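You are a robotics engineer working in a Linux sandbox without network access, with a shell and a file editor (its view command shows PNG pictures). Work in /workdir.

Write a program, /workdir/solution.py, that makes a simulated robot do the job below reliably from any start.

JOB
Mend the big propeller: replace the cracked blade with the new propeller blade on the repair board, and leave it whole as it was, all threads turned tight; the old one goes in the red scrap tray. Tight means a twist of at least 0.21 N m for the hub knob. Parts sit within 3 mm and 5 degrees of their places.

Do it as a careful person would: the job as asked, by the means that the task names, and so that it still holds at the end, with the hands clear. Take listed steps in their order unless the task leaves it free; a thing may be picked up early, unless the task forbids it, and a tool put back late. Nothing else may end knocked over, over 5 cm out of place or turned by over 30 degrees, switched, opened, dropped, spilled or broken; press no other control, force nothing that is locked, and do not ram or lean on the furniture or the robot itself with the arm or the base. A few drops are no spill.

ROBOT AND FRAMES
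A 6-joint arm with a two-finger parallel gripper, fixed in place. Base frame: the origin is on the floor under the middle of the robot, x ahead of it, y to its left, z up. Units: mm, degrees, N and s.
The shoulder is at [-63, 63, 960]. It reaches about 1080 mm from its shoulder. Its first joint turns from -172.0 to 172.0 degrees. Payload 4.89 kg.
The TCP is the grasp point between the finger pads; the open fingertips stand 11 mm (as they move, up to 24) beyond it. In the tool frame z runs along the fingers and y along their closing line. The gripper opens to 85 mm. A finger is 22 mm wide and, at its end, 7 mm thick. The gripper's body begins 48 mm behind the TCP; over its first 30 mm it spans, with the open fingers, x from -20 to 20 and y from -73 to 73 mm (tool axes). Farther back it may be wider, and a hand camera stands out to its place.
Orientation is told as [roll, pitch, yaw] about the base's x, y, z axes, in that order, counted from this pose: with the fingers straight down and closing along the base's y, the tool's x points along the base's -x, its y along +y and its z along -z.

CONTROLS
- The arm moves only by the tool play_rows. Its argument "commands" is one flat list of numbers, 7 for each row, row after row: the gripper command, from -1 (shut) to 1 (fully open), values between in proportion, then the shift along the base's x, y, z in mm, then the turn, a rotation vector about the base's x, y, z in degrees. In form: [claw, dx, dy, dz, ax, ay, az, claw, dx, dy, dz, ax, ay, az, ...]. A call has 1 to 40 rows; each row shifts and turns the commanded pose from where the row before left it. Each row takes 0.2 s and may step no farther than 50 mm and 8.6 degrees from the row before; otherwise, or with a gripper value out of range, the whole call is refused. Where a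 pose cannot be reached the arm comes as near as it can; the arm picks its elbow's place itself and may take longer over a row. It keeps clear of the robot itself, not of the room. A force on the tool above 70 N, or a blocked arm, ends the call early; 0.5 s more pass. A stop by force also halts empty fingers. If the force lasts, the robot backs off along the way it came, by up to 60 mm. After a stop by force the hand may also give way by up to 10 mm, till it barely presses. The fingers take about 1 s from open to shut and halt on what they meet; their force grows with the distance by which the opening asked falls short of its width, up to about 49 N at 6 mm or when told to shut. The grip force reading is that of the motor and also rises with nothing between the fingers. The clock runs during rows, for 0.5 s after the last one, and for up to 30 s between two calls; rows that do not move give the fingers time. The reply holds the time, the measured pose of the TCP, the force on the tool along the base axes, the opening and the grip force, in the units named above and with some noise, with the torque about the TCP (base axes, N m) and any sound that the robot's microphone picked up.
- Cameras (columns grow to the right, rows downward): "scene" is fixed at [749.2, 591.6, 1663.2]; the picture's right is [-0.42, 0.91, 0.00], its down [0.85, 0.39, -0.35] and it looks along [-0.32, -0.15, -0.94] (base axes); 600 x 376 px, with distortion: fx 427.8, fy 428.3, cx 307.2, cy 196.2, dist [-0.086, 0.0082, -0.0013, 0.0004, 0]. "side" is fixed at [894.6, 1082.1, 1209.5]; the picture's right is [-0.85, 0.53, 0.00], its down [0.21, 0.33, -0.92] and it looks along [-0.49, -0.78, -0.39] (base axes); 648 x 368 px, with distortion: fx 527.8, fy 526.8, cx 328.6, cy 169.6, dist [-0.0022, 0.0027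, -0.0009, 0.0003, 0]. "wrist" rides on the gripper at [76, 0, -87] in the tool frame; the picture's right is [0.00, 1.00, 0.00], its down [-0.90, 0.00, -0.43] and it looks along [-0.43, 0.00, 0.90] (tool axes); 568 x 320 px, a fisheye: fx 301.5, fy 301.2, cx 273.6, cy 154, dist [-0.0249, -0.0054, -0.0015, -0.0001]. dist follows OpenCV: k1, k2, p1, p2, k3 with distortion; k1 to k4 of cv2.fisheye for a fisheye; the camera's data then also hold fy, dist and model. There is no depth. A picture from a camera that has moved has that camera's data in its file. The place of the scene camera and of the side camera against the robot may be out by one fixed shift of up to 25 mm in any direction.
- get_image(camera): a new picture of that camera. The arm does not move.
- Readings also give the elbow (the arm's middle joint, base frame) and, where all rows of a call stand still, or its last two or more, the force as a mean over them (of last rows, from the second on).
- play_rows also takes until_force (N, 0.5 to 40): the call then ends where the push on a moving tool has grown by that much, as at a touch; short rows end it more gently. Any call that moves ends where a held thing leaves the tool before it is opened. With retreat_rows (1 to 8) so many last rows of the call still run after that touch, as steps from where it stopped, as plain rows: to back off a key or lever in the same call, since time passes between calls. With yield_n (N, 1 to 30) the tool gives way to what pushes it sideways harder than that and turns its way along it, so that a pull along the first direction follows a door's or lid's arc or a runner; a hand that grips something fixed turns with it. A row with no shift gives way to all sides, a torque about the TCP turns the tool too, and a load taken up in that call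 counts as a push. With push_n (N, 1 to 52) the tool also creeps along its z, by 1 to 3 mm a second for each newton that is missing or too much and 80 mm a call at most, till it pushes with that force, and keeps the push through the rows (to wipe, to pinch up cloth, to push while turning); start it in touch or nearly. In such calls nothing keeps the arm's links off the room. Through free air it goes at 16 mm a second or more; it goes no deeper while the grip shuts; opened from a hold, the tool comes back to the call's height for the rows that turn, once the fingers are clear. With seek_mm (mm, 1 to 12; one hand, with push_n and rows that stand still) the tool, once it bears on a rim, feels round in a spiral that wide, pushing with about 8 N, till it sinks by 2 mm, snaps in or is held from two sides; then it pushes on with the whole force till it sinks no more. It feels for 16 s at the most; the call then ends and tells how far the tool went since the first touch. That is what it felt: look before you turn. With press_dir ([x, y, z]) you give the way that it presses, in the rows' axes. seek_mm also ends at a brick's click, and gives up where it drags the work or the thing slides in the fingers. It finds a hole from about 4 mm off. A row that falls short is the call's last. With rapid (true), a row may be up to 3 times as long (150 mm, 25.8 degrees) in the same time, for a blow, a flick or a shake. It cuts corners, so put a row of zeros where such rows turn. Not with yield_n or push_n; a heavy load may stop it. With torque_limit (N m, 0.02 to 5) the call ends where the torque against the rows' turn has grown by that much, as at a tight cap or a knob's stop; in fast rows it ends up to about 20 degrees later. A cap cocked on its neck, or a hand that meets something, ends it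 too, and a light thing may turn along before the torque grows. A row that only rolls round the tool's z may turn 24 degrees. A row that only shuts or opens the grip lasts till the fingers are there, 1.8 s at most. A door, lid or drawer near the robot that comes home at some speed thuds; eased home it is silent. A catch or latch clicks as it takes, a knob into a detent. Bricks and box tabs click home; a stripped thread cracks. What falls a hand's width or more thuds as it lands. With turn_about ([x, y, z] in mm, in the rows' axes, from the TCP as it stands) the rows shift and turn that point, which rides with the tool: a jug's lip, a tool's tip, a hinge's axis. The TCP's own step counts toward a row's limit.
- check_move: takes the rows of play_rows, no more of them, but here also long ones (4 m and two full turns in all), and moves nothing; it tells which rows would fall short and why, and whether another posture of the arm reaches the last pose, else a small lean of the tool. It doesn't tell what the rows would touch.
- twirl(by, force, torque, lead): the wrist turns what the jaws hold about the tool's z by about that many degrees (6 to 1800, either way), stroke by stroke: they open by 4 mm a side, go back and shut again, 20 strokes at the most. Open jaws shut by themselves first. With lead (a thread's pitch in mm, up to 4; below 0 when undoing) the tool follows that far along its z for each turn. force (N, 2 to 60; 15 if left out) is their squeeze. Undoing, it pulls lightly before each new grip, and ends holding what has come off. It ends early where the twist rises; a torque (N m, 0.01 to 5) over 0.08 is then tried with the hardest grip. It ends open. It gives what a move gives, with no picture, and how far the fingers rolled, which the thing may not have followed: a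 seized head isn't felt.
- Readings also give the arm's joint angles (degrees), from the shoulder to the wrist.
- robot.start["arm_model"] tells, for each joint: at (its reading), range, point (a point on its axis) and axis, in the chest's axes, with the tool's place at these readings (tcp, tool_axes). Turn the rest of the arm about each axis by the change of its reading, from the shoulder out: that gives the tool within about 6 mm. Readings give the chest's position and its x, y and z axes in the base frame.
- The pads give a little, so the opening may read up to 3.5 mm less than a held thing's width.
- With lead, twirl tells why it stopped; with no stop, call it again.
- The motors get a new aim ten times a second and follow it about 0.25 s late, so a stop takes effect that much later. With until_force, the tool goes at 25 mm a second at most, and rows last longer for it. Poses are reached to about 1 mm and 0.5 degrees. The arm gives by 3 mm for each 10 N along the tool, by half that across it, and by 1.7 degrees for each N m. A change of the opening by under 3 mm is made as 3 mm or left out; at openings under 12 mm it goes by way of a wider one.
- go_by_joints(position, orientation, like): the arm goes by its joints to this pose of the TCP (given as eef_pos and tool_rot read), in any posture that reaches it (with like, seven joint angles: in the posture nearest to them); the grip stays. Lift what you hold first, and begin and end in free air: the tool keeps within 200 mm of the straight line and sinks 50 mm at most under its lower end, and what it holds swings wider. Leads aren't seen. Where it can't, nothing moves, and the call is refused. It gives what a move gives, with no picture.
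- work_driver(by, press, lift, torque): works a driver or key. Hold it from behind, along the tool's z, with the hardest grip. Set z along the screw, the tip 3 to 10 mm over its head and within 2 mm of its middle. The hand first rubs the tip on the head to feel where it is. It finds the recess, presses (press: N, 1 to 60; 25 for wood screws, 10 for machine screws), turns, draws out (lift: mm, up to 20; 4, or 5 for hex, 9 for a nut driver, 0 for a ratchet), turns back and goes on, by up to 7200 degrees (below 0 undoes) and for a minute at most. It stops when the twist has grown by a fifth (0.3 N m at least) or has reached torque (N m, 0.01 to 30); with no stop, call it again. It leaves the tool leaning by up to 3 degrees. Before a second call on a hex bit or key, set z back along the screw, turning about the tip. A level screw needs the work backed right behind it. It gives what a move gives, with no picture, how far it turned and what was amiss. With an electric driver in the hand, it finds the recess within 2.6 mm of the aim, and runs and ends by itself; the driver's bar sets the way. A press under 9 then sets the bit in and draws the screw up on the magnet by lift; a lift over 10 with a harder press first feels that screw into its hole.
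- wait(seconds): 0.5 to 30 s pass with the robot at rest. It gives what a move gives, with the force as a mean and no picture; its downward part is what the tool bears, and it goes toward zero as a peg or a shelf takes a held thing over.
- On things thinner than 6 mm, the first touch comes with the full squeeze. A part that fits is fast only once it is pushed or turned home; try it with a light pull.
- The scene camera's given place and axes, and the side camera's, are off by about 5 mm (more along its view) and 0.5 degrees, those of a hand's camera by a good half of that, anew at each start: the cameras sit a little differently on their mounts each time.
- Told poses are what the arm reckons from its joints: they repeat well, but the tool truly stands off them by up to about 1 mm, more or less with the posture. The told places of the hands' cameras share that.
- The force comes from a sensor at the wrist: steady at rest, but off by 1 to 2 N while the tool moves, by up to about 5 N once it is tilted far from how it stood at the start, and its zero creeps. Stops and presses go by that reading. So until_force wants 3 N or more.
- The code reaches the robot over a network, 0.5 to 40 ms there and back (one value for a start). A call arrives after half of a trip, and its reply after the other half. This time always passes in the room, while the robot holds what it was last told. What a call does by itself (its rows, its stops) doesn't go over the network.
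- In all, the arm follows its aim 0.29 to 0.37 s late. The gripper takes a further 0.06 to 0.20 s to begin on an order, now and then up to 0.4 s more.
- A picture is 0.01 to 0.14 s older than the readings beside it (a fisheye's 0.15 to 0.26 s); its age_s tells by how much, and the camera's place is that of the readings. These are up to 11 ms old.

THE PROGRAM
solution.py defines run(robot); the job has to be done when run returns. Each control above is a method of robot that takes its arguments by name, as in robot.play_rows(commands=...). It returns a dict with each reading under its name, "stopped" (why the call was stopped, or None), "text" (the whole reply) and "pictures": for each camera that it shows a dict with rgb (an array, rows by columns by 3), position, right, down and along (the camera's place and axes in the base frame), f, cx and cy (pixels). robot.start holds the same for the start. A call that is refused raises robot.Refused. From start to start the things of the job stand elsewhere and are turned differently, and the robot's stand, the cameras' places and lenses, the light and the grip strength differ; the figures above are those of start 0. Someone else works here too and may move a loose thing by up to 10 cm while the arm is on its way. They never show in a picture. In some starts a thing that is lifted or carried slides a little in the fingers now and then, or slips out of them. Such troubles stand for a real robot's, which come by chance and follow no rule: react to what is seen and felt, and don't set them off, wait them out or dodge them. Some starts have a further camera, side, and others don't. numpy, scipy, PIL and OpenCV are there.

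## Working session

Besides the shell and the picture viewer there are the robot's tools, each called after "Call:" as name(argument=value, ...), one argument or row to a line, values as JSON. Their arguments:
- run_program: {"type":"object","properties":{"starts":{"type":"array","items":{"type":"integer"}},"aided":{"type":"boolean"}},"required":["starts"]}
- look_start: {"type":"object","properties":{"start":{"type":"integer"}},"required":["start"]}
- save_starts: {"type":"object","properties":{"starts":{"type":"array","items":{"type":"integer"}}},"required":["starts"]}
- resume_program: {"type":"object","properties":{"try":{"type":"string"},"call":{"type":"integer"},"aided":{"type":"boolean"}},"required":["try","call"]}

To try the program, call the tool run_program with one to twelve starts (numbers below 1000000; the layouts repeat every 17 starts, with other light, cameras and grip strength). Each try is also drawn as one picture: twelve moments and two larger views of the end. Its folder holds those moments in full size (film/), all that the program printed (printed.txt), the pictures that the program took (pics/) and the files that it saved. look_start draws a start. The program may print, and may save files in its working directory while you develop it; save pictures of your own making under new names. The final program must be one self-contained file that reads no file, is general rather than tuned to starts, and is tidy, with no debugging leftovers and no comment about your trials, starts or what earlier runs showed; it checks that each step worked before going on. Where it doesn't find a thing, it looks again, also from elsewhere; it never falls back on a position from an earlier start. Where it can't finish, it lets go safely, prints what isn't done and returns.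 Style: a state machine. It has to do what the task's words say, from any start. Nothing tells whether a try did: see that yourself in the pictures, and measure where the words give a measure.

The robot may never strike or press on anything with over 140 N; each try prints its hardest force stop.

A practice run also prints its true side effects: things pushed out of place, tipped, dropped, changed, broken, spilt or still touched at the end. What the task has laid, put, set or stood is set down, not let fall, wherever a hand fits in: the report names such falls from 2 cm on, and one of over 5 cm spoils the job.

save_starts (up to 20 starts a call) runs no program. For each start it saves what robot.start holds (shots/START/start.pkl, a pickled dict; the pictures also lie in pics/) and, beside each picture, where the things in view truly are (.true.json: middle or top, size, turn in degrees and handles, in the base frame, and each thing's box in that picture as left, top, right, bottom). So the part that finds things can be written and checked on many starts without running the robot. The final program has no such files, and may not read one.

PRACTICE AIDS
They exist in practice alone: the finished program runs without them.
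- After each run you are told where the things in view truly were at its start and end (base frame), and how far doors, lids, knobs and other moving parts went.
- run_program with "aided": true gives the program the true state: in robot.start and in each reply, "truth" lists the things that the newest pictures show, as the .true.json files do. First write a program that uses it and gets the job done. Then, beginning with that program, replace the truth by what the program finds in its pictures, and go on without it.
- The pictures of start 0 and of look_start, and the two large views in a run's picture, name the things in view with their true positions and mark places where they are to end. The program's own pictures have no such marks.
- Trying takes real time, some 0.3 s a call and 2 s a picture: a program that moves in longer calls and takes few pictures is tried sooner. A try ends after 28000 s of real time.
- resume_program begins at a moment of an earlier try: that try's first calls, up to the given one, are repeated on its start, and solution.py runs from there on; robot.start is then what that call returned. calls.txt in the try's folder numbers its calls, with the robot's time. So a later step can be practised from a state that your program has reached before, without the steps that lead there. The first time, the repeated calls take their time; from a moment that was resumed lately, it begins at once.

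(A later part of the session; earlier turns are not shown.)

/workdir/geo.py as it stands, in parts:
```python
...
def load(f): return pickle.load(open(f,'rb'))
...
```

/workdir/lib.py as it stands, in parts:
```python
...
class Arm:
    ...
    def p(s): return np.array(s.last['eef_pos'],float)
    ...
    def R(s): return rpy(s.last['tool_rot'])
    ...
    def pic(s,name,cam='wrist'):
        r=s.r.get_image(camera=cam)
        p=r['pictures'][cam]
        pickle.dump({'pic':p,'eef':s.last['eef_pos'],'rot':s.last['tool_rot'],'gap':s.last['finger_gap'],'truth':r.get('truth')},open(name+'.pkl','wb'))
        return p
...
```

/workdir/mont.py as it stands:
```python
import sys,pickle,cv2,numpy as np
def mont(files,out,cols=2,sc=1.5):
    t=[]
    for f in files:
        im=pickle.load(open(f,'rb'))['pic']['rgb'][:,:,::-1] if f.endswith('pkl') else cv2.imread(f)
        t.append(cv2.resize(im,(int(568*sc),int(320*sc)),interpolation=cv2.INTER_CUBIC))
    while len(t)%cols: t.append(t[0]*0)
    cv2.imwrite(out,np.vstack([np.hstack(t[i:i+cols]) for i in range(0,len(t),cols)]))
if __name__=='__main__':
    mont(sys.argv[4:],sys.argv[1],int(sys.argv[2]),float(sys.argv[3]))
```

Call:
run_program(
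  starts=[1,2,3,4],
  aided=true,
)

```text
start 1: the program ran to its end; ended at 333 s after 111 calls; force stops 0; side effects: none; picture: runs/009_start1/film.png
truly, at the start (base frame, mm): propeller blade middle [670.0, 567.0, 812.0], turned 135.0 degrees; propeller blade middle [532.0, 536.0, 778.0], turned -45.0 degrees; hub yoke middle [739.0, 499.0, 820.0], turned -45.0 degrees; hub knob middle [739.0, 499.0, 832.0], turned -45.0 degrees; cracked blade middle [808.0, 430.0, 812.0], turned -45.0 degrees; scrap top [781.0, 286.0, 766.0], turned -45.0 degrees
truly, at the end (base frame, mm): propeller blade middle [670.0, 568.0, 812.0], turned 135.0 degrees; propeller blade middle [808.0, 429.0, 812.0], turned -45.0 degrees; hub yoke middle [739.0, 499.0, 820.0], turned -46.0 degrees; hub knob middle [667.0, 381.0, 769.0], turned 136.0 degrees; cracked blade middle [781.0, 284.0, 772.0], turned -46.0 degrees; scrap top [781.0, 286.0, 766.0], turned -45.0 degrees; propeller stand middle [739.0, 499.0, 797.0], turned -45.0 degrees; repair board middle [697.0, 456.0, 767.0], turned -45.0 degrees; lock nut middle [822.0, 672.0, 877.0], turned -45.0 degrees; aisle side small motor middle [822.0, 672.0, 857.0], turned to 0.0 degrees (shut 0.0, open 360.0); aisle side propeller middle [806.0, 679.0, 870.0], turned -45.0 degrees; red scrap tray middle [781.0, 286.0, 775.0], turned -45.0 degrees; lock nut middle [1019.0, 620.0, 877.0], turned -45.0 degrees; outer propeller middle [1019.0, 604.0, 870.0], turned -45.0 degrees; outer small motor middle [1019.0, 620.0, 857.0], turned to -0.0 degrees (shut 0.0, open 360.0); phone middle [782.0, 816.0, 828.0], turned -48.0 degrees
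truly, parts that move: aisle side small motor turns from 0 (shut) to 360 (open) degrees: 0 at the start, 0 to 0 on the way, 0 at the end; outer small motor turns from 0 (shut) to 360 (open) degrees: -0 at the start, -0 to -0 on the way, -0 at the end; battery strap turns from 0 (shut) to 150 (open) degrees: -0 at the start, -0 to -0 on the way, -0 at the end; phone power button slides from 0 (shut) to 1 (open) mm: -0 at the start, -0 to -0 on the way, -0 at the end; aisle side heavy motor turns from 0 (shut) to 360 (open) degrees: 0 at the start, 0 to 0 on the way, 0 at the end; receiver record button slides from 0 (shut) to 1 (open) mm: -0 at the start, -0 to -0 on the way, -0 at the end
[781. 284. 772.] -46.0 0 rel [ -61.6 -181.6 -247. ] gap 30.4 
over hub yoke [668. 456. 766.] -45.0 0 rel [ -20.2   20.  -253. ] gap 30.4 
over hub knob [668. 386. 769.] 135.0 0 rel [ -69.6  -29.6 -250. ] gap 30.4 
newlook new [531. 535. 778.] -46.0 0 rel [  32.7    0.4 -102. ] gap 40.3 
newlook new [531. 535. 778.] -46.0 0 rel [ 72.1  -0.3 -51.7] gap 40.3 
newgrip new [530. 534. 778.] -47.0 0 rel [ 72.6  -0.6 -22. ] gap 17.9 
newup new [532. 535. 843.] -46.0 1 rel [ 73.1  -0.  -21.8] gap 17.9 
newcarry new [809. 429. 829.] -45.0 1 rel [ 73.   -0.3 -22.5] gap 17.9 
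down t 286.0 p [756.9, 481.0, 834.2] r [0.0, 0.1, -44.9] F [0.3, -0.6, 0.8] M [0.08, 0.03, 0.03] gap 17.9 gf 38.9 stop stopped in row 23: the force on the tool
newdown new [808. 429. 812.] -45.0 1 rel [ 72.9  -0.8 -22.2] gap 17.9 stopped in row 23: the force on the tool changed by as much 
newon new [808. 429. 812.] -45.0 0 rel [ 73.   -0.6 -52.5] gap 30.4 
yokelook hub yoke [668. 456. 766.] -45.0 0 rel [ -0.2  -0.2 -99.1] gap 40.3 
yokelook hub yoke [668. 456. 766.] -45.0 0 rel [ -0.3  -0.4 -54.4] gap 40.3 
yokegrip hub yoke [667. 456. 767.] -45.0 0 rel [ -0.9  -0.8 -20.5] gap 17.9 
yokecarry hub yoke [738. 499. 841.] -46.0 0 rel [ -0.8  -0.6 -21.1] gap 17.9 
down t 307.2 p [739.4, 499.2, 841.4] r [-0.3, -0.1, -45.4] F [0.4, -0.8, 1.1] M [0.13, 0.07, 0.03] gap 17.9 gf 38.9 stop stopped in row 26: the force on the tool
yokedown hub yoke [739. 499. 821.] -46.0 0 rel [ -0.1  -0.4 -20.4] gap 17.9 stopped in row 26: the force on the tool changed by as much 
knoblook hub knob [668. 386. 769.] 135.0 0 rel [  -0.8    0.  -101.3] gap 50.6 
knoblook hub knob [668. 386. 769.] 135.0 0 rel [  0.1  -0.6 -51.3] gap 50.6 
knobgrip hub knob [668. 385. 770.] 135.0 0 rel [  1.   -0.7 -17.9] gap 26.2 
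STOP stopped in row 3: the held thing left the tool; the commanded pose is now the measured one [667.9, 385.3, 870.0]
knobcarry hub knob [667. 381. 769.] 136.0 0 rel [  33.  -134.4  -92.4] gap 0.0 
down t 325.6 p [739.4, 499.2, 856.0] r [0.1, 0.3, -45.3] F [0.0, -0.7, 0.8] M [0.07, 0.01, 0.02] gap 0.0 gf 29.0 stop stopped in row 10: the force on the tool
fingers rolled: 0.0 strokes: 0 stopped: the jaws are shut, and hold nothing
end hub knob [667. 381. 769.] 136.0 0 rel [-134.4  -32.9 -121.2] gap 49.6 
end hub yoke [739. 499. 820.] -46.0 0 rel [ -0.1  -0.1 -70.2] gap 49.6 
end new [808. 429. 812.] -45.0 0 rel [ -0.7 -98.4 -78.2] gap 49.6 
end cracked blade [781. 284. 772.] -46.0 0 rel [-122.2 -182.1 -118.2] gap 49.6

start 2: the program ran to its end; ended at 489 s after 113 calls; force stops 0; side effects: none; picture: runs/009_start2/film.png
truly, at the start (base frame, mm): propeller blade middle [634.0, 603.0, 812.0], turned 135.0 degrees; propeller blade middle [496.0, 571.0, 778.0], turned -45.0 degrees; hub yoke middle [703.0, 534.0, 820.0], turned -45.0 degrees; hub knob middle [703.0, 534.0, 832.0], turned -45.0 degrees; cracked blade middle [772.0, 465.0, 812.0], turned -45.0 degrees; scrap top [746.0, 322.0, 766.0], turned -45.0 degrees; red scrap tray middle [746.0, 322.0, 775.0], turned -45.0 degrees; repair board middle [661.0, 492.0, 767.0], turned -45.0 degrees
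truly, at the end (base frame, mm): propeller blade middle [635.0, 603.0, 812.0], turned 134.0 degrees; propeller blade middle [772.0, 464.0, 812.0], turned -45.0 degrees; hub yoke middle [641.0, 499.0, 766.0], turned -45.0 degrees; hub knob middle [703.0, 534.0, 832.0], turned -115.0 degrees; cracked blade middle [746.0, 322.0, 772.0], turned -45.0 degrees; scrap top [746.0, 322.0, 766.0], turned -45.0 degrees; propeller stand middle [703.0, 534.0, 797.0], turned -45.0 degrees; repair board middle [661.0, 492.0, 767.0], turned -45.0 degrees; aisle side small motor middle [786.0, 708.0, 857.0], turned to 0.0 degrees (shut 0.0, open 360.0); aisle side propeller middle [771.0, 715.0, 870.0], turned -45.0 degrees; red scrap tray middle [746.0, 322.0, 775.0], turned -45.0 degrees; lock nut middle [983.0, 655.0, 877.0], turned -45.0 degrees; outer propeller middle [983.0, 640.0, 870.0], turned -45.0 degrees; outer small motor middle [983.0, 655.0, 857.0], turned to -0.0 degrees (shut 0.0, open 360.0); phone middle [747.0, 852.0, 828.0], turned -48.0 degrees; cream flight battery middle [866.0, 809.0, 881.0], turned -45.0 degrees
truly, parts that move: aisle side small motor turns from 0 (shut) to 360 (open) degrees: 0 at the start, 0 to 0 on the way, 0 at the end; outer small motor turns from 0 (shut) to 360 (open) degrees: -0 at the start, -0 to -0 on the way, -0 at the end; battery strap turns from 0 (shut) to 150 (open) degrees: -0 at the start, -0 to -0 on the way, -0 at the end; phone power button slides from 0 (shut) to 1 (open) mm: -0 at the start, -0 to -0 on the way, -0 at the end; aisle side heavy motor turns from 0 (shut) to 360 (open) degrees: 0 at the start, 0 to 0 on the way, 0 at the end; receiver record button slides from 0 (shut) to 1 (open) mm: -0 at the start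, -0 to -0 on the way, -0 at the end
45.0 0 rel [ -19.3   19.7 -253.7] gap 30.5 
over hub knob [632. 421. 769.] 134.0 0 rel [ -70.3  -29.7 -250.7] gap 30.5 
newlook new [496. 571. 778.] -46.0 0 rel [  31.9    0.9 -103.1] gap 40.5 
newlook new [496. 571. 778.] -46.0 0 rel [ 72.4  -0.6 -52.1] gap 40.5 
newgrip new [496. 571. 778.] -46.0 1 rel [ 72.9   0.2 -20.9] gap 18.1 
newup new [498. 570. 845.] -46.0 0 rel [ 73.9   0.7 -20.5] gap 18.1 
newcarry new [773. 465. 832.] -45.0 0 rel [ 73.5   0.6 -20.2] gap 18.1 
down t 289.3 p [720.3, 516.8, 832.8] r [-0.4, 0.0, -44.9] F [0.3, 0.9, 0.6] M [0.03, 0.13, 0.02] gap 18.1 gf 36.8 stop stopped in row 25: the force on the tool
newdown new [773. 465. 813.] -45.0 0 rel [ 73.9   0.5 -19.8] gap 18.1 stopped in row 25: the force on the tool changed by as much 
newon new [773. 465. 812.] -45.0 0 rel [ 73.   -0.1 -53.2] gap 30.5 
yokelook hub yoke [633. 492. 766.] -45.0 0 rel [  0.1   0.6 -98.4] gap 40.5 
yokelook hub yoke [633. 492. 766.] -45.0 0 rel [ -0.1   0.5 -53.8] gap 40.5 
yokegrip hub yoke [633. 492. 767.] -45.0 0 rel [ -0.1   0.3 -21. ] gap 18.1 
STOP stopped in row 2: the held thing left the tool; the commanded pose is now the measured one [634.0, 492.0, 865.5]
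yokecarry hub yoke [641. 499. 766.] -45.0 0 rel [-18.9 -68.6 -96. ] gap 0.0 
down t 308.6 p [703.3, 533.8, 855.4] r [0.2, 0.0, -44.9] F [1.1, 0.6, 0.9] M [-0.08, 0.11, 0.02] gap 0.0 gf 26.7 stop stopped in row 12: the force on the tool
yokedown hub yoke [641. 499. 766.] -45.0 0 rel [-19.6 -68.6 -89.4] gap 0.0 stopped in row 12: the force on the tool changed by as much 
knoblook hub knob [632. 421. 769.] 134.0 0 rel [ 1.000e-01  1.000e-01 -1.013e+02] gap 50.0 
knoblook hub knob [632. 421. 769.] 134.0 0 rel [  0.1  -0.5 -51.2] gap 50.0 
knobgrip hub knob [632. 421. 770.] 135.0 0 rel [  0.5  -0.1 -17.5] gap 26.7 
knobcarry hub knob [703. 534. 844.] 134.0 0 rel [ -0.1   0.1 -18.1] gap 26.7 
down t 327.4 p [703.0, 533.9, 856.1] r [-0.1, 0.0, -44.9] F [-0.4, 0.5, -0.1] M [-0.09, 0.02, 0.02] gap 26.7 gf 37.5 stop stopped in row 8: the force on the tool 
fingers rolled: 980.0 strokes: 6
fingers rolled: 900.0 strokes: 6
fingers rolled: 127.0 strokes: 3 stopped: the twist at the wrist rose to the torque asked for
end hub knob [703. 534. 832.] -115.0 0 rel [ -0.4   0.4 -58.6] gap 50.0 
end hub yoke [641. 499. 766.] -45.0 0 rel [ -68.9   19.4 -124.6] gap 50.0 
end new [772. 464. 812.] -45.0 0 rel [ -1.1 -97.9 -78.6] gap 50.0 
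end cracked blade [746. 322. 772.] -45.0 0 rel [-119.9 -180.  -118.6] gap 50.0

start 3: the program ran to its end; ended at 489 s after 113 calls; force stops 0; side effects: none; picture: runs/009_start3/film.png
truly, at the start (base frame, mm): propeller blade middle [705.0, 603.0, 812.0], turned 135.0 degrees; propeller blade middle [567.0, 571.0, 778.0], turned -45.0 degrees; hub yoke middle [774.0, 534.0, 820.0], turned -45.0 degrees; hub knob middle [774.0, 534.0, 832.0], turned -45.0 degrees; cracked blade middle [843.0, 465.0, 812.0], turned -45.0 degrees; scrap top [817.0, 322.0, 766.0], turned -45.0 degrees
truly, at the end (base frame, mm): propeller blade middle [705.0, 603.0, 812.0], turned 135.0 degrees; propeller blade middle [842.0, 464.0, 812.0], turned -45.0 degrees; hub yoke middle [774.0, 534.0, 820.0], turned -45.0 degrees; hub knob middle [774.0, 534.0, 832.0], turned -143.0 degrees; cracked blade middle [819.0, 322.0, 772.0], turned -45.0 degrees; scrap top [817.0, 322.0, 766.0], turned -45.0 degrees; propeller stand middle [774.0, 534.0, 797.0], turned -45.0 degrees; repair board middle [732.0, 491.0, 767.0], turned -45.0 degrees; lock nut middle [857.0, 708.0, 877.0], turned -45.0 degrees; aisle side small motor middle [857.0, 708.0, 857.0], turned to 0.0 degrees (shut 0.0, open 360.0); aisle side propeller middle [842.0, 715.0, 870.0], turned -45.0 degrees; red scrap tray middle [817.0, 322.0, 775.0], turned -45.0 degrees; outer propeller middle [1054.0, 639.0, 870.0], turned -45.0 degrees; outer small motor middle [1054.0, 655.0, 857.0], turned to -0.0 degrees (shut 0.0, open 360.0); phone middle [818.0, 851.0, 828.0], turned -48.0 degrees; cream flight battery middle [937.0, 809.0, 881.0], turned -45.0 degrees
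truly, parts that move: aisle side small motor turns from 0 (shut) to 360 (open) degrees: 0 at the start, 0 to 0 on the way, 0 at the end; outer small motor turns from 0 (shut) to 360 (open) degrees: -0 at the start, -0 to -0 on the way, -0 at the end; battery strap turns from 0 (shut) to 150 (open) degrees: -0 at the start, -0 to -0 on the way, -0 at the end; phone power button slides from 0 (shut) to 1 (open) mm: -0 at the start, -0 to -0 on the way, -0 at the end; aisle side heavy motor turns from 0 (shut) to 360 (open) degrees: 0 at the start, 0 to 0 on the way, 0 at the end; receiver record button slides from 0 (shut) to 1 (open) mm: -0 at the start, -0 to -0 on the way, -0 at the end
4.2] gap 30.2 
over cracked blade [819. 322. 772.] -45.0 0 rel [ -59.1 -181.7 -248.2] gap 30.2 
over hub yoke [704. 491. 766.] -45.0 0 rel [ -19.5   18.8 -254.2] gap 30.2 
over hub knob [703. 421. 769.] 135.0 0 rel [ -70.1  -29.6 -251.2] gap 30.2 
newlook new [567. 570. 778.] -46.0 0 rel [  32.4    0.7 -101.4] gap 40.3 
newlook new [567. 570. 778.] -46.0 0 rel [ 72.6  -0.4 -52.5] gap 40.3 
newgrip new [567. 570. 778.] -46.0 0 rel [ 72.6   0.3 -21.5] gap 18.0 
newup new [566. 570. 844.] -46.0 0 rel [ 72.3  -0.3 -21.3] gap 18.0 
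newcarry new [843. 465. 831.] -45.0 0 rel [ 71.8   0.5 -21.2] gap 18.0 
down t 283.8 p [792.0, 515.7, 833.4] r [0.0, -0.2, -45.1] F [-0.8, 0.3, 0.3] M [-0.01, -0.11, 0.0] gap 18.0 gf 44.1 stop stopped in row 24: the force on the tool
newdown new [843. 465. 812.] -45.0 0 rel [ 71.9   0.3 -21.4] gap 18.0 stopped in row 24: the force on the tool changed by as much 
newon new [843. 465. 812.] -45.0 0 rel [ 73.    0.1 -53. ] gap 30.2 
yokelook hub yoke [704. 491. 766.] -45.0 0 rel [ -0.3   0.4 -99. ] gap 40.3 
yokelook hub yoke [704. 491. 766.] -45.0 0 rel [ -0.5  -0.8 -53.8] gap 40.3 
yokegrip hub yoke [704. 491. 767.] -45.0 0 rel [  0.1   0.1 -21. ] gap 18.0 
yokecarry hub yoke [774. 533. 840.] -45.0 0 rel [  0.2  -0.6 -21.9] gap 18.0 
down t 304.9 p [773.7, 534.1, 841.8] r [-0.2, -0.1, -44.6] F [0.5, 0.5, -0.3] M [-0.05, 0.06, 0.02] gap 18.0 gf 43.5 stop stopped in row 26: the force on the tool
yokedown hub yoke [774. 534. 820.] -45.0 0 rel [  0.3   0.1 -21.8] gap 18.0 stopped in row 26: the force on the tool changed by as much 
knoblook hub knob [703. 421. 769.] 135.0 0 rel [   0.2    0.4 -101.4] gap 50.4 
knoblook hub knob [703. 421. 769.] 135.0 0 rel [ -0.3  -0.1 -51. ] gap 50.4 
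knobgrip hub knob [703. 421. 770.] 135.0 0 rel [ -0.4   0.1 -17.1] gap 26.3 
knobcarry hub knob [774. 534. 844.] 135.0 0 rel [  0.2  -0.1 -17.6] gap 26.3 
down t 322.5 p [774.0, 533.8, 856.1] r [0.1, -0.2, -45.1] F [0.7, 0.5, 0.8] M [-0.07, 0.1, 0.01] gap 26.3 gf 44.0 stop stopped in row 8: the force on the tool 
fingers rolled: 980.0 strokes: 6
fingers rolled: 900.0 strokes: 6
fingers rolled: 181.0 strokes: 4 stopped: the twist at the wrist rose to the torque asked for
end hub knob [774. 534. 832.] -143.0 0 rel [ -0.1   0.4 -58. ] gap 49.7 
end hub yoke [774. 534. 820.] -45.0 0 rel [ -0.1   0.4 -70. ] gap 49.7 
end new [842. 464. 812.] -45.0 0 rel [ -1.7 -97.2 -78. ] gap 49.7 
end cracked blade [819. 322. 772.] -45.0 0 rel [-118.5 -181.2 -118. ] gap 49.7

start 4: the program ran to its end; ended at 485 s after 113 calls; force stops 0; side effects: none; picture: runs/009_start4/film.png
truly, at the start (base frame, mm): propeller blade middle [635.0, 532.0, 812.0], turned 135.0 degrees; propeller blade middle [497.0, 500.0, 778.0], turned -45.0 degrees; hub yoke middle [704.0, 463.0, 820.0], turned -45.0 degrees; hub knob middle [704.0, 463.0, 832.0], turned -45.0 degrees; cracked blade middle [773.0, 394.0, 812.0], turned -45.0 degrees; scrap top [746.0, 251.0, 766.0], turned -45.0 degrees; repair board middle [661.0, 421.0, 767.0], turned -45.0 degrees; propeller stand middle [704.0, 463.0, 797.0], turned -45.0 degrees
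truly, at the end (base frame, mm): propeller blade middle [635.0, 532.0, 812.0], turned 135.0 degrees; propeller blade middle [773.0, 393.0, 812.0], turned -46.0 degrees; hub yoke middle [704.0, 464.0, 820.0], turned -45.0 degrees; hub knob middle [704.0, 463.0, 832.0], turned -144.0 degrees; cracked blade middle [747.0, 251.0, 772.0], turned -45.0 degrees; scrap top [746.0, 251.0, 766.0], turned -45.0 degrees; propeller stand middle [704.0, 463.0, 797.0], turned -45.0 degrees; repair board middle [661.0, 421.0, 767.0], turned -45.0 degrees; lock nut middle [787.0, 637.0, 877.0], turned -45.0 degrees; aisle side small motor middle [787.0, 637.0, 857.0], turned to 0.0 degrees (shut 0.0, open 360.0); aisle side propeller middle [771.0, 644.0, 870.0], turned -45.0 degrees; red scrap tray middle [746.0, 251.0, 775.0], turned -45.0 degrees; outer propeller middle [983.0, 569.0, 870.0], turned -45.0 degrees; outer small motor middle [984.0, 584.0, 857.0], turned to -0.0 degrees (shut 0.0, open 360.0); phone middle [747.0, 781.0, 828.0], turned -48.0 degrees; cream flight battery middle [866.0, 738.0, 881.0], turned -45.0 degrees
truly, parts that move: aisle side small motor turns from 0 (shut) to 360 (open) degrees: 0 at the start, 0 to 0 on the way, 0 at the end; outer small motor turns from 0 (shut) to 360 (open) degrees: -0 at the start, -0 to -0 on the way, -0 at the end; battery strap turns from 0 (shut) to 150 (open) degrees: -0 at the start, -0 to -0 on the way, -0 at the end; phone power button slides from 0 (shut) to 1 (open) mm: -0 at the start, -0 to -0 on the way, -0 at the end; aisle side heavy motor turns from 0 (shut) to 360 (open) degrees: 0 at the start, 0 to 0 on the way, 0 at the end; receiver record button slides from 0 (shut) to 1 (open) mm: -0 at the start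, -0 to -0 on the way, -0 at the end
.5 
over cracked blade [747. 251. 772.] -45.0 0 rel [ -58.6 -180.9 -248.6] gap 30.5 
over hub yoke [633. 421. 766.] -45.0 0 rel [ -20.    20.1 -254.6] gap 30.5 
over hub knob [634. 349. 769.] 135.0 0 rel [ -70.   -31.8 -251.6] gap 30.5 
newlook new [496. 500. 778.] -46.0 0 rel [  32.5    0.2 -101.5] gap 40.3 
newlook new [496. 500. 778.] -46.0 0 rel [ 72.3  -0.  -52.3] gap 40.3 
newgrip new [496. 500. 778.] -46.0 0 rel [ 72.4   0.2 -21.5] gap 18.0 
newup new [496. 499. 845.] -46.0 0 rel [ 73.4  -0.2 -20.6] gap 18.0 
newcarry new [774. 394. 831.] -45.0 0 rel [ 73.5   0.5 -21.1] gap 18.0 
down t 279.9 p [721.3, 445.5, 833.6] r [-0.2, 0.0, -44.8] F [0.3, 0.6, 0.8] M [-0.11, 0.05, 0.01] gap 18.0 gf 42.0 stop stopped in row 23: the force on the tool
newdown new [773. 394. 812.] -45.0 0 rel [ 73.   -0.1 -21.6] gap 18.0 stopped in row 23: the force on the tool changed by as much 
newon new [773. 394. 812.] -45.0 0 rel [ 72.3  -0.7 -52.6] gap 30.5 
yokelook hub yoke [633. 421. 766.] -45.0 0 rel [  0.1   0.  -99.3] gap 40.3 
yokelook hub yoke [633. 421. 766.] -45.0 0 rel [  0.1  -0.2 -53.9] gap 40.3 
yokegrip hub yoke [632. 421. 766.] -45.0 0 rel [ -1.1  -0.3 -21.7] gap 18.0 
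yokecarry hub yoke [703. 464. 841.] -45.0 1 rel [ -0.8   0.3 -21. ] gap 18.0 
down t 300.9 p [704.0, 463.0, 841.6] r [-0.3, -0.2, -44.8] F [-0.2, 0.6, 0.8] M [-0.06, -0.01, 0.02] gap 18.0 gf 41.7 stop stopped in row 25: the force on the tool
yokedown hub yoke [703. 464. 821.] -45.0 1 rel [ -1.4   0.  -20.6] gap 18.0 stopped in row 25: the force on the tool changed by as much 
knoblook hub knob [634. 349. 769.] 135.0 0 rel [-1.00e-01 -1.00e-01 -1.01e+02] gap 50.4 
knoblook hub knob [634. 349. 769.] 135.0 0 rel [ -0.3   0.1 -51.2] gap 50.4 
knobgrip hub knob [634. 349. 770.] 135.0 0 rel [  0.7   0.  -17.4] gap 26.4 
knobcarry hub knob [705. 463. 844.] 135.0 1 rel [  1.    0.1 -17.3] gap 26.4 
down t 318.2 p [703.3, 463.2, 855.9] r [-0.2, -0.1, -44.8] F [-1.9, 0.0, 0.2] M [-0.09, 0.08, 0.0] gap 26.4 gf 41.4 stop stopped in row 7: the force on the tool 
fingers rolled: 980.0 strokes: 6
fingers rolled: 900.0 strokes: 6
fingers rolled: 181.0 strokes: 4 stopped: the twist at the wrist rose to the torque asked for
end hub knob [704. 463. 832.] -144.0 0 rel [ -0.4   0.2 -57.7] gap 49.9 
end hub yoke [704. 464. 820.] -45.0 0 rel [  0.4   0.9 -69.7] gap 49.9 
end new [773. 393. 812.] -46.0 0 rel [ -0.9 -98.1 -77.7] gap 49.9 
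end cracked blade [747. 251. 772.] -45.0 0 rel [-119.5 -180.3 -117.7] gap 49.9
```

```bash
cd /workdir; for s in 1 2 3 4; do echo == $s; grep -v '^over\|^end' runs/009_start$s/printed.txt | head -14 | cut -c1-110; done; python3 mont.py v/a.png 3 1.0 runs/009_start{1,2,4}/00_over.pkl runs/009_start{1,2,4}/*_rootson.pkl runs/009_start{1,2,4}/*_newcarry.pkl  runs/009_start{1,2,4}/27_*.pkl
```

```text
== 1
touch t 21.6 p [739.5, 498.6, 864.7] r [-0.2, 0.0, -44.8] F [0.4, 0.2, 1.2] M [-0.03, 0.04, 0.04] gap 0.0 gf 2
off t 209.1 p [739.0, 499.3, 862.0] r [-0.1, 0.5, 174.8] F [0.1, -0.1, -0.3] M [0.0, 0.02, 0.01] gap 26.9 gf 3
knoboff hub knob [739. 499. 843.] -6.0 1 rel [ -0.    0.3 -19. ] gap 26.9 it has come off its thread and is st
knobup hub knob [739. 499. 868.] -6.0 1 rel [  0.4   0.3 -18.8] gap 26.9 
knobcarry hub knob [668. 385. 781.] 135.0 1 rel [  0.4  -0.7 -18.8] gap 26.2 
yokeon hub knob [668. 386. 769.] 135.0 0 rel [  20.3 -130.1  -95.5] gap 40.0 
yokegrip hub yoke [739. 499. 820.] -45.0 0 rel [ -0.6  -0.1 -21.9] gap 17.9 
yokeup hub yoke [738. 500. 840.] -45.0 0 rel [ -0.8  -0.3 -21.4] gap 17.9 
yokecarry hub yoke [668. 456. 776.] -45.0 0 rel [  0.1  -0.5 -20.9] gap 17.9 
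rootson hub yoke [668. 456. 766.] -45.0 0 rel [-44.7 -80.8 -93.7] gap 35.2 
oldgrip cracked blade [808. 429. 812.] -45.0 0 rel [ 73.6  -0.9 -21.2] gap 17.9 
oldup cracked blade [808. 429. 844.] -46.0 0 rel [ 72.8  -0.1 -21.5] gap 17.9 
oldup scrap [781. 286. 766.] -45.0 0 rel [ 155.4 -119.9  -99.5] gap 17.9 
oldcarry cracked blade [781. 286. 844.] -45.0 0 rel [ 72.5  -0.3 -20.9] gap 17.9 
== 2
touch t 21.5 p [703.0, 534.2, 863.8] r [0.3, 0.0, -45.0] F [0.7, 0.6, 1.2] M [-0.08, 0.07, 0.01] gap 0.0 gf 26
off t 210.2 p [703.4, 534.3, 862.4] r [-0.2, 0.3, -175.5] F [0.6, 0.1, -0.4] M [-0.01, 0.09, -0.01] gap 26.5 g
knoboff hub knob [704. 534. 843.] 4.0 1 rel [ -0.6   0.3 -19.4] gap 26.5 it has come off its thread and is sti
knobup hub knob [704. 534. 868.] 4.0 1 rel [ -0.8   0.3 -19.7] gap 26.5 
knobcarry hub knob [632. 421. 781.] 134.0 1 rel [ -0.7  -0.1 -18.9] gap 26.5 
yokeon hub knob [632. 421. 769.] 134.0 0 rel [  19.  -129.8  -96.2] gap 40.0 
yokegrip hub yoke [703. 534. 820.] -45.0 0 rel [ -0.6  -0.5 -21.4] gap 18.1 
yokeup hub yoke [703. 534. 841.] -45.0 0 rel [  0.3   0.1 -20.5] gap 18.1 
yokecarry hub yoke [632. 493. 776.] -45.0 0 rel [ -0.6  -0.1 -21.1] gap 18.1 
rootson hub yoke [633. 492. 766.] -45.0 0 rel [-44.8 -78.7 -94.5] gap 35.1 
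oldgrip cracked blade [772. 465. 812.] -45.0 0 rel [ 72.   -0.7 -21.4] gap 18.1 
oldup cracked blade [771. 465. 844.] -45.0 0 rel [ 71.8  -0.6 -21.3] gap 18.1 
oldup scrap [746. 322. 766.] -45.0 0 rel [ 155.2 -119.4  -99.3] gap 18.1 
oldcarry cracked blade [745. 323. 838.] -45.0 4 rel [ 71.4   0.  -26.7] gap 18.1 
== 3
touch t 22.1 p [773.4, 534.4, 863.8] r [-0.2, 0.1, -44.9] F [0.4, 1.1, 0.1] M [-0.13, 0.02, 0.0] gap 0.0 gf 33
off t 207.1 p [774.4, 533.4, 862.4] r [0.4, -0.7, 174.7] F [0.2, 0.2, -0.8] M [-0.04, 0.02, -0.03] gap 26.3 gf
knoboff hub knob [774. 534. 843.] -5.0 2 rel [  0.5  -0.6 -19.4] gap 26.3 it has come off its thread and is st
knobup hub knob [774. 534. 868.] -5.0 2 rel [  0.7  -0.4 -19.2] gap 26.3 
knobcarry hub knob [703. 421. 781.] 135.0 1 rel [  0.1   0.4 -18.6] gap 26.3 
yokeon hub knob [703. 421. 769.] 135.0 0 rel [  19.7 -130.2  -95.9] gap 39.6 
yokegrip hub yoke [774. 534. 820.] -45.0 0 rel [  0.7  -0.1 -21.4] gap 18.0 
yokeup hub yoke [776. 533. 840.] -45.0 0 rel [  1.1   0.4 -21.4] gap 18.0 
yokecarry hub yoke [704. 491. 776.] -45.0 0 rel [  1.2  -0.2 -21. ] gap 18.0 
rootson hub yoke [704. 491. 766.] -45.0 0 rel [-44.  -80.3 -94.2] gap 35.3 
oldgrip cracked blade [843. 465. 812.] -45.0 0 rel [ 72.5  -0.2 -21.5] gap 18.0 
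oldup cracked blade [843. 465. 844.] -45.0 0 rel [ 72.5  -0.3 -21.4] gap 18.0 
oldup scrap [817. 322. 766.] -45.0 0 rel [ 154.8 -120.1  -99.4] gap 18.0 
oldcarry cracked blade [817. 321. 843.] -45.0 0 rel [ 73.2   0.  -21.7] gap 18.0 
== 4
touch t 19.9 p [704.3, 462.8, 864.1] r [0.0, -0.1, -44.9] F [0.1, 0.3, 0.8] M [-0.03, 0.03, 0.02] gap 0.0 gf 3
off t 204.9 p [703.9, 462.8, 862.9] r [0.6, 0.7, 174.5] F [-0.1, 0.7, 0.0] M [-0.09, -0.01, -0.01] gap 26.4 gf
knoboff hub knob [703. 463. 843.] -5.0 2 rel [  0.9  -0.1 -19.9] gap 26.4 it has come off its thread and is st
knobup hub knob [703. 463. 868.] -5.0 2 rel [  1.   -0.  -19.4] gap 26.4 
knobcarry hub knob [634. 349. 780.] 135.0 1 rel [  0.2  -0.2 -19.2] gap 26.4 
yokeon hub knob [634. 349. 769.] 135.0 0 rel [  20.4 -130.7  -95.9] gap 39.6 
yokegrip hub yoke [704. 463. 820.] -45.0 0 rel [  0.1  -0.1 -21.6] gap 18.0 
yokeup hub yoke [704. 463. 841.] -45.0 0 rel [  0.1  -0.2 -21.3] gap 18.0 
yokecarry hub yoke [633. 421. 776.] -45.0 0 rel [  0.1  -0.1 -21.5] gap 18.0 
rootson hub yoke [633. 421. 766.] -45.0 0 rel [-45.3 -80.8 -93.3] gap 35.3 
oldgrip cracked blade [772. 394. 812.] -45.0 0 rel [ 71.9  -0.8 -22. ] gap 18.0 
oldup cracked blade [772. 394. 843.] -45.0 0 rel [ 71.8  -0.8 -21.7] gap 18.0 
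oldup scrap [746. 251. 766.] -45.0 0 rel [ 154.4 -120.5  -98.7] gap 18.0 
oldcarry cracked blade [745. 251. 844.] -45.0 0 rel [ 71.8  -0.1 -20.8] gap 18.0 
```

View /workdir/v/a.png

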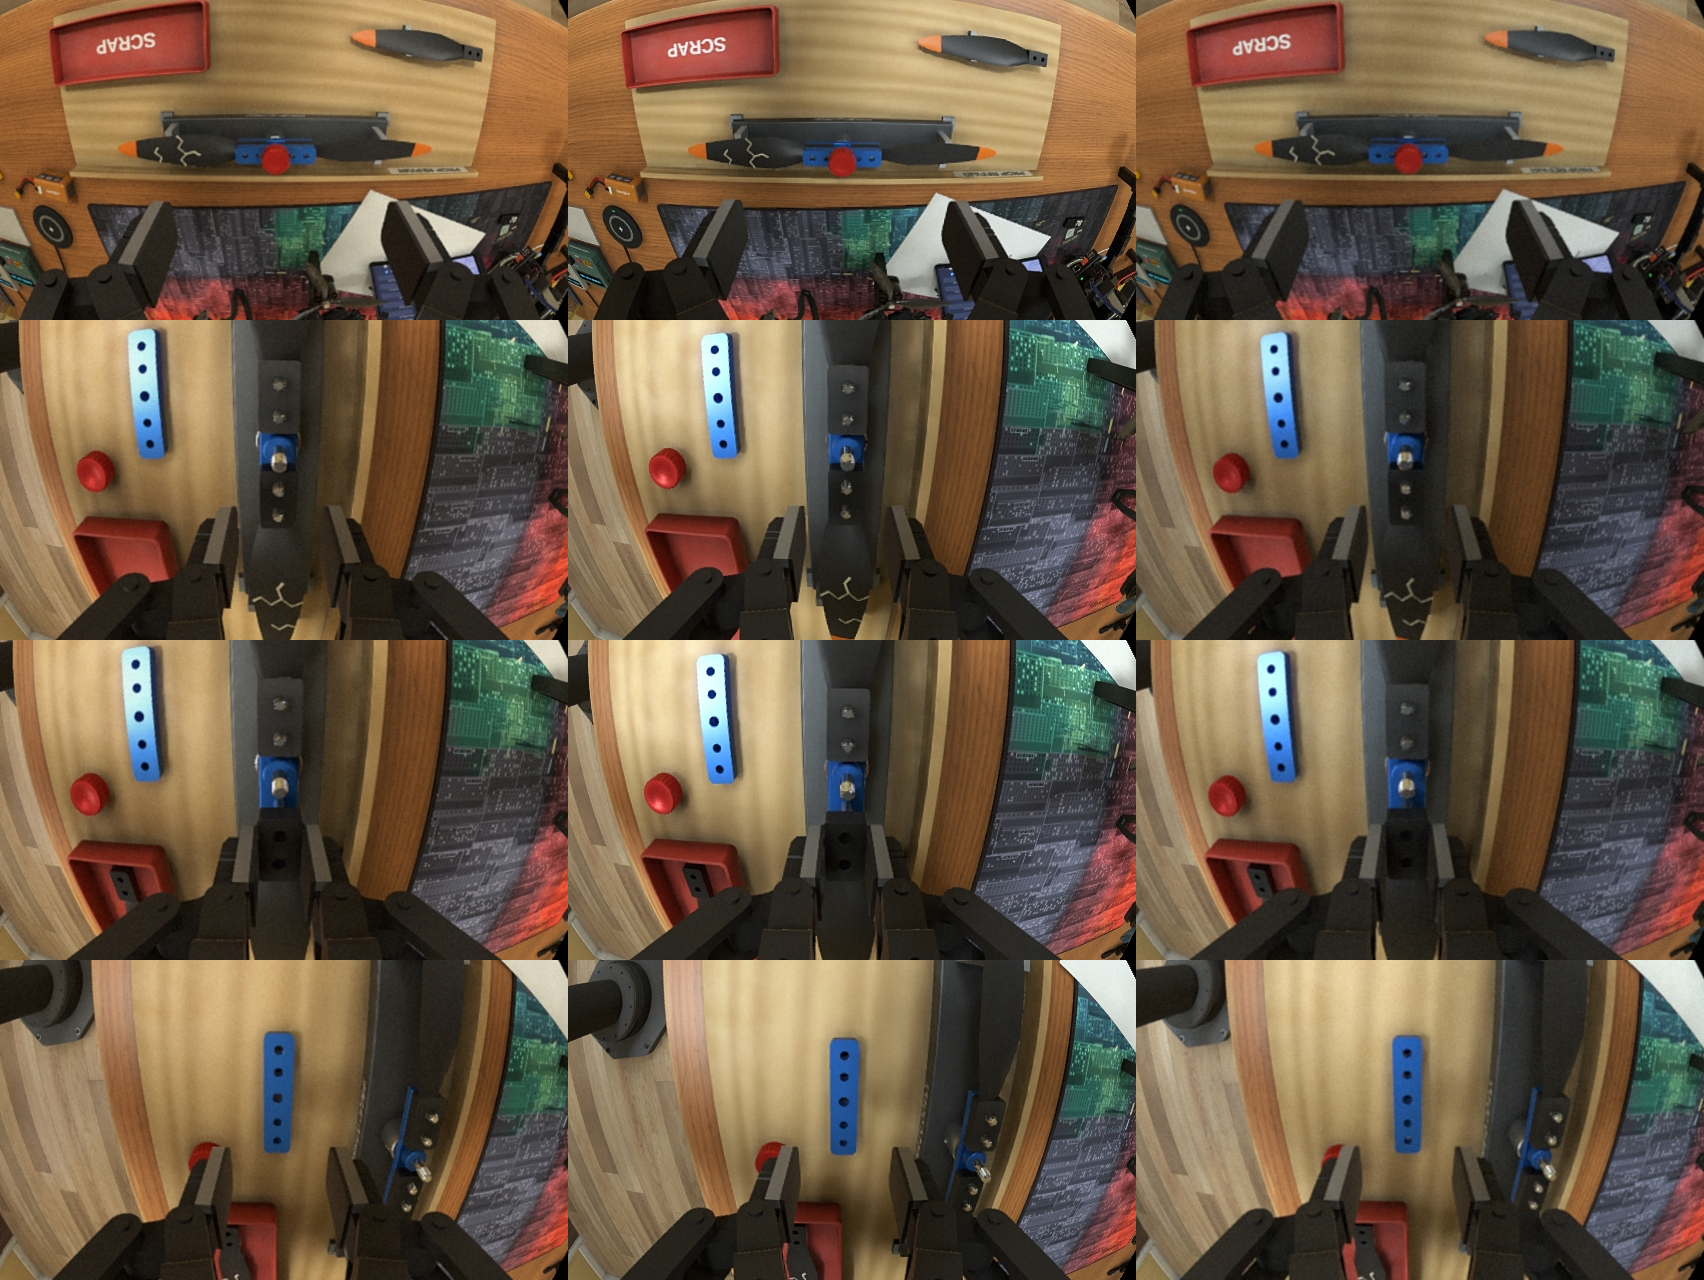

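```bash
cd /workdir
cat > vis.py <<'E'
import numpy as np, cv2, pickle, glob
from scipy.spatial.transform import Rotation
UP=np.array([0.,0.,1.])
def turn(v): return Rotation.from_rotvec(np.asarray(v,float),degrees=True).as_matrix()
def rpy(r): return Rotation.from_euler('xyz',r,degrees=True).as_matrix()
DOWN=np.diag([-1.,1.,-1.])
class Pose:
    def __init__(s,p,R): s.p=np.array(p,float); s.R=np.array(R,float)
    def __matmul__(s,o): return Pose(s.p+s.R@o.p,s.R@o.R)
    def inv(s): return Pose(-s.R.T@s.p,s.R.T)
    def out(s,P): return np.asarray(P,float)@s.R.T+s.p
    def into(s,P): return (np.asarray(P,float)-s.p)@s.R
    def moved(s,d): return s@Pose(d[:3],turn(d[3:6]))
    @property
    def yaw(s): return float(np.degrees(np.arctan2(s.R[1,0],s.R[0,0])))
    def __repr__(s): return '%s %s'%(np.round(s.p,2),np.round(Rotation.from_matrix(s.R).as_euler('xyz',degrees=True),2))
def level(p,yaw): return Pose(p,turn([0,0,yaw]))
def reach(gap): return float(np.interp(gap,[0,18,28,50,70,85],[23.6,24.2,23.4,20.8,16.,10.8]))
def hand_boxes(gap):
    t,h=reach(gap),gap/2
    b=[]
    for lo,hi in (([-11,h,t-38],[11,h+7.5,t]),([-14,h+5,t-55],[14,h+16,t-14]),([-20,h-2,t-75],[20,h+32,t-36])):
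        b+= [(lo,hi),([lo[0],-hi[1],lo[2]],[hi[0],-lo[1],hi[2]])]
    return np.array(b,float)
def crosses(eye,P,boxes):
    d=P-eye; d=np.where(np.abs(d)<1e-9,1e-9,d)
    a=(boxes[:,None,0]-eye)/d; b=(boxes[:,None,1]-eye)/d
    near=np.minimum(a,b).max(-1); far=np.maximum(a,b).min(-1)
    return ((near<far)&(near<1)&(far>0)).any(0)
class View:
    def __init__(s,pic,tool=None,gap=85):
        s.rgb=pic['rgb'].astype(np.float32)
        u,_,vt=np.linalg.svd(np.array([pic['right'],pic['down'],pic['along']],float).T)
        s.told=s.pose=Pose(pic['position'],u@vt)
        s.f=np.array([pic['f'],pic.get('fy',pic['f'])],float); s.c=np.array([pic['cx'],pic['cy']],float)
        s.dist=np.array(pic.get('dist',[0]*5),float); s.fish=pic.get('model')=='fisheye'
        s.tool=tool; s.gap=gap; s.maps={}
    def project(s,P,pose=None):
        q=(pose or s.pose).into(P); x,y,z=q[...,0],q[...,1],q[...,2]; d=s.dist
        if s.fish:
            r=np.hypot(x,y)+1e-9; t=np.arctan2(r,z); t2=t*t
            k=t*(1+t2*(d[0]+t2*(d[1]+t2*(d[2]+t2*d[3]))))/r
            a,b=x*k,y*k
        else:
            x,y=x/z,y/z; r2=x*x+y*y; k=1+r2*(d[0]+r2*(d[1]+r2*d[4]))
            a=x*k+2*d[2]*x*y+d[3]*(r2+2*x*x); b=y*k+d[2]*(r2+2*y*y)+2*d[3]*x*y
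        return np.stack([a,b],-1)*s.f+s.c
    def channel(s,name):
        if name not in s.maps:
            r,g,b=cv2.split(cv2.GaussianBlur(s.rgb,(0,0),0.6))
            s.maps[name]={'blue':lambda:b-.5*r,'red':lambda:r-g,'dark':lambda:-r,'hole':lambda:80*np.log((r+g+b)/3+8),'orange':lambda:r-.6*g-.4*b}[name]()
        return s.maps[name]
    def sample(s,name,px):
        m=np.asarray(px,np.float32).reshape(-1,px.shape[-2],2)
        return cv2.remap(s.channel(name),m[...,0],m[...,1],cv2.INTER_CUBIC,borderMode=cv2.BORDER_REPLICATE).reshape(px.shape[:-1])
    def shows(s,P,margin=3):
        px=s.project(P); h,w=s.rgb.shape[:2]
        ok=(px[:,0]>margin)&(px[:,0]<w-1-margin)&(px[:,1]>margin)&(px[:,1]<h-1-margin)
        if s.tool is not None:
            b=hand_boxes(s.gap)+np.array([[-1,-.8,-1],[1,.8,1]])
            ok&=~crosses(s.tool.into(s.pose.p),s.tool.into(P),b)
        return ok
def loadv(f):
    d=pickle.load(open(f,'rb')); v=View(d['pic'],Pose(d['eef'],rpy(d['rot'])@DOWN),d['gap']); v.d=d; return v
def outline(verts,eye,step):
    w=verts.mean(0)-eye; w/=np.linalg.norm(w)
    a=np.cross(w,[.31,.57,.76]); a/=np.linalg.norm(a); b=np.cross(w,a)
    d=verts-eye; flat=np.stack([d@a,d@b],1)/(d@w)[:,None]*1000
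    loop=verts[cv2.convexHull(flat.astype(np.float32),returnPoints=False).ravel()]
    side=np.roll(loop,-1,0)-loop; n=np.linalg.norm(side,axis=1)+1e-9; at=np.r_[0,np.cumsum(n)]
    t=np.arange(step/2,at[-1],step); i=np.searchsorted(at,t,'right')-1
    T=side[i]/n[i,None]
    return loop[i]+T*(t-at[i])[:,None],T
def rim(x,z,r,eye,n=14,sign=1):
    if (eye[2]-z)*sign<0.3*np.linalg.norm(eye-[x,0,z]): return np.zeros((0,3)),np.zeros((0,3))
    a=(np.arange(n)+.5)*2*np.pi/n
    return np.c_[x+r*np.cos(a),r*np.sin(a),np.full(n,z)],sign*np.c_[-np.sin(a),np.cos(a),np.zeros(n)]
def slab(x0,x1,w,z0,z1,r=0.):
    a=np.radians(np.linspace(0,90,5))
    c=[(cx+sx*r*np.cos(t),sy*(w/2-r+r*np.sin(t)),z) for cx,sx in((x0+r,-1),(x1-r,1)) for sy in(-1,1) for t in a for z in(z0,z1)]
    return np.unique(np.round(c,4),axis=0)
def lathe(prof,n=36):
    a=np.arange(n)*2*np.pi/n
    return np.vstack([np.c_[r*np.cos(a),r*np.sin(a),np.full(n,z)] for r,z in prof])
def find_edges(view,pose,model,span):
    out=[]
    for ch,P,T in model(pose.into(view.pose.p)):
        if len(P)==0: continue
        W=pose.out(P); ok=view.shows(W)
        if not ok.any(): continue
        P,T,W=P[ok],T[ok],W[ok]
        px=view.project(W); t=view.project(pose.out(P+.1*T))-px; t/=np.linalg.norm(t,axis=1)[:,None]+1e-12
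        n=np.c_[t[:,1],-t[:,0]]
        s=np.arange(-span-1,span+1.01,.5)
        prof=sum(view.sample(ch,px[:,None]+n[:,None]*s[:,None]+t[:,None]*k) for k in(-.8,0,.8))/3
        g=prof[:,:-2]-prof[:,2:]; s=s[1:-1]
        peak=(g[:,1:-1]>=g[:,:-2])&(g[:,1:-1]>=g[:,2:])
        i=np.argmax(np.where(peak,g[:,1:-1]*np.exp(-.5*(s[1:-1]/span)**2),-1),1)+1; k=np.arange(len(P))
        a,b,c=g[k,i-1],g[k,i],g[k,i+1]
        off=s[i]+.25*np.clip((a-c)/np.minimum(a-2*b+c,-1e-6),-1,1)
        out.append((P,px+n*off[:,None],n,np.where(peak[k,i-1],np.clip((b-2)/8,0,1),0)))
    return [np.concatenate(x) for x in zip(*out)] if out else None
def solve(pairs,state,sigma,spans=(8,5,3,2,2)):
    """pairs: (view, model); state(x) -> list of part poses, mount"""
    sigma=np.array(sigma,float); x=np.zeros(len(sigma))
    for span in spans:
        poses,mount=state(x)
        if mount is not None:
            for v,_ in pairs: v.pose=v.told.moved(mount)
        E=[find_edges(v,p,m,span) for (v,m),p in zip(pairs,poses)]
        def res(x):
            poses,mount=state(x)
            return np.concatenate([((v.project(p.out(e[0]),None if mount is None else v.told.moved(mount))-e[1])*e[2]).sum(1) for (v,_),p,e in zip(pairs,poses,E) if e is not None])
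        w0=np.concatenate([e[3] for e in E if e is not None])
        r=res(x); J=np.stack([(res(x+d)-r)/1e-3 for d in np.diag(sigma)*1e-3],1)
        dx=np.zeros(len(x))
        for it in range(6):
            e=r+J@dx; w=w0/(1+(e/max(.4,span/4*(1-it/8)))**2)
            dx=np.linalg.solve((J.T*w)@J+np.eye(len(x)),-(J.T*w)@r-x/sigma)
        x=x+dx*sigma
    r=res(x); poses,mount=state(x)
    if mount is not None:
        for v,_ in pairs: v.pose=v.told.moved(mount)
    return x,float(np.mean(w0*(np.abs(r)<1))),r,w0,E
def draw(v,pose,model,sc=3,box=None):
    im=cv2.resize(v.rgb[:,:,::-1].astype(np.uint8),None,fx=sc,fy=sc,interpolation=cv2.INTER_CUBIC)
    allp=[]
    for ch,P,T in model(pose.into(v.pose.p)):
        if not len(P): continue
        W=pose.out(P); ok=v.shows(W); px=v.project(W); allp.append(px)
        for q,o in zip(px,ok): cv2.circle(im,tuple(np.round(((q+.5)*sc-.5)*8).astype(int)),8,(0,255,0) if o else (255,0,255),-1,cv2.LINE_AA,3)
    if box:
        c=(np.vstack(allp).min(0)+np.vstack(allp).max(0))/2*sc
        im=cv2.getRectSubPix(im,box,(float(round(c[0])),float(round(c[1]))))
    return im
def sheet(t,cols,out):
    t=list(t)
    while len(t)%cols: t.append(t[0]*0)
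    cv2.imwrite(out,np.vstack([np.hstack(t[i:i+cols]) for i in range(0,len(t),cols)]))
E
cat > t1.py <<'E'
from vis import *
def yoke(eye,knob=False):
    P,T=outline(slab(-41,41,18,-4.5,4.5,3.5),eye,2.)
    if knob: k=(np.abs(P[:,0])>22)&(P[:,2]>4); P,T=P[k],T[k]
    o=[('blue',P,T)]
    for x,r in ((-31,2.85),(31,2.85))+(() if knob else ((-17,2.85),(17,2.85),(0,3.3))): o.append(('blue',*rim(x,4.5,r,eye)))
    return o
KN=lathe([(13.5,-7.5),(13.5,5.5),(12,7.5)])
def knob(eye): return [('red',*outline(KN,eye,2.))]
if __name__=='__main__':
  tiles=[]
  for s in (1,2,3,4):
    fs=sorted(glob.glob(f'runs/009_start{s}/0[1-5]_cal.pkl')); V=[loadv(f) for f in fs]
    H=level(V[0].d['known']['hub yoke'][0]+[0,0,.5],-45)
    pairs=[(v,lambda e:yoke(e,True)) for v in V]+[(v,knob) for v in V]
    def state(x):
        h=H.moved([x[0],x[1],x[2],0,0,x[3]]); return [h]*5+[h.moved([0,0,12,0,0,0])]*5,x[4:10]
    x,sc,r,w,E=solve(pairs,state,[10,10,.01,3,5,5,5,.5,.5,.5],(12,8,5,3,2,2))
    print(s,np.round(x,2),sc,np.sqrt(np.average(r**2,weights=w*(abs(r)<1))))
    i=0
    for e in E: n=len(e[0]); print('  %.2f/%.2f'%(np.median(r[i:i+n]),np.median(abs(r[i:i+n]))),end=''); i+=n
    print()
    if s==1:
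        h=state(x)[0][0]
        def both(e):
            k=knob(e-[0,0,12])[0]; return yoke(e,True)+[(k[0],k[1]+[0,0,12],k[2])]
        tiles=[draw(v,h,both,3,(520,520)) for v in V]
  sheet(tiles,3,'v/a.png')
E
time python3 t1.py
```

```text
1 [ 0.03  0.04  0.    0.28 -3.36 -0.6   8.13 -0.15  0.36 -0.17] 0.9385381937026978 0.4536142265648022
  -0.15/0.32  -0.39/0.42  0.06/0.22  -0.07/0.13  -0.14/0.21  -0.68/0.72  -0.22/0.32  -0.60/0.60  -0.41/0.41  -0.69/0.69
2 [ 0.53  0.3   0.   -0.01 -2.46 -0.62  0.67 -0.    0.36 -0.36] 0.9584026336669922 0.4147097507427483
  -0.08/0.22  -0.22/0.28  0.12/0.20  -0.04/0.13  -0.08/0.19  -0.57/0.57  -0.26/0.35  -0.38/0.38  -0.50/0.50  -0.70/0.70
3 [ 0.43  0.37  0.    0.55 -2.39 -1.9   1.65 -0.58  0.35 -0.29] 0.9549999833106995 0.4433426713067432
  -0.24/0.40  -0.20/0.29  0.17/0.33  -0.07/0.28  -0.06/0.23  -0.28/0.33  -0.33/0.43  -0.35/0.35  -0.36/0.36  -0.58/0.58
4 [-0.36 -0.56  0.    0.96 -1.99 -0.8   3.35 -0.34  1.35 -0.66] 0.8685523867607117 0.4354185912360639
  -0.26/0.32  -0.25/0.26  0.00/0.41  0.25/0.45  -0.18/0.25  -0.30/0.32  -0.24/0.53  -0.22/0.26  -0.44/0.45  -0.56/0.56
real	0m0.760s
user	0m0.792s
sys	0m0.096s
```

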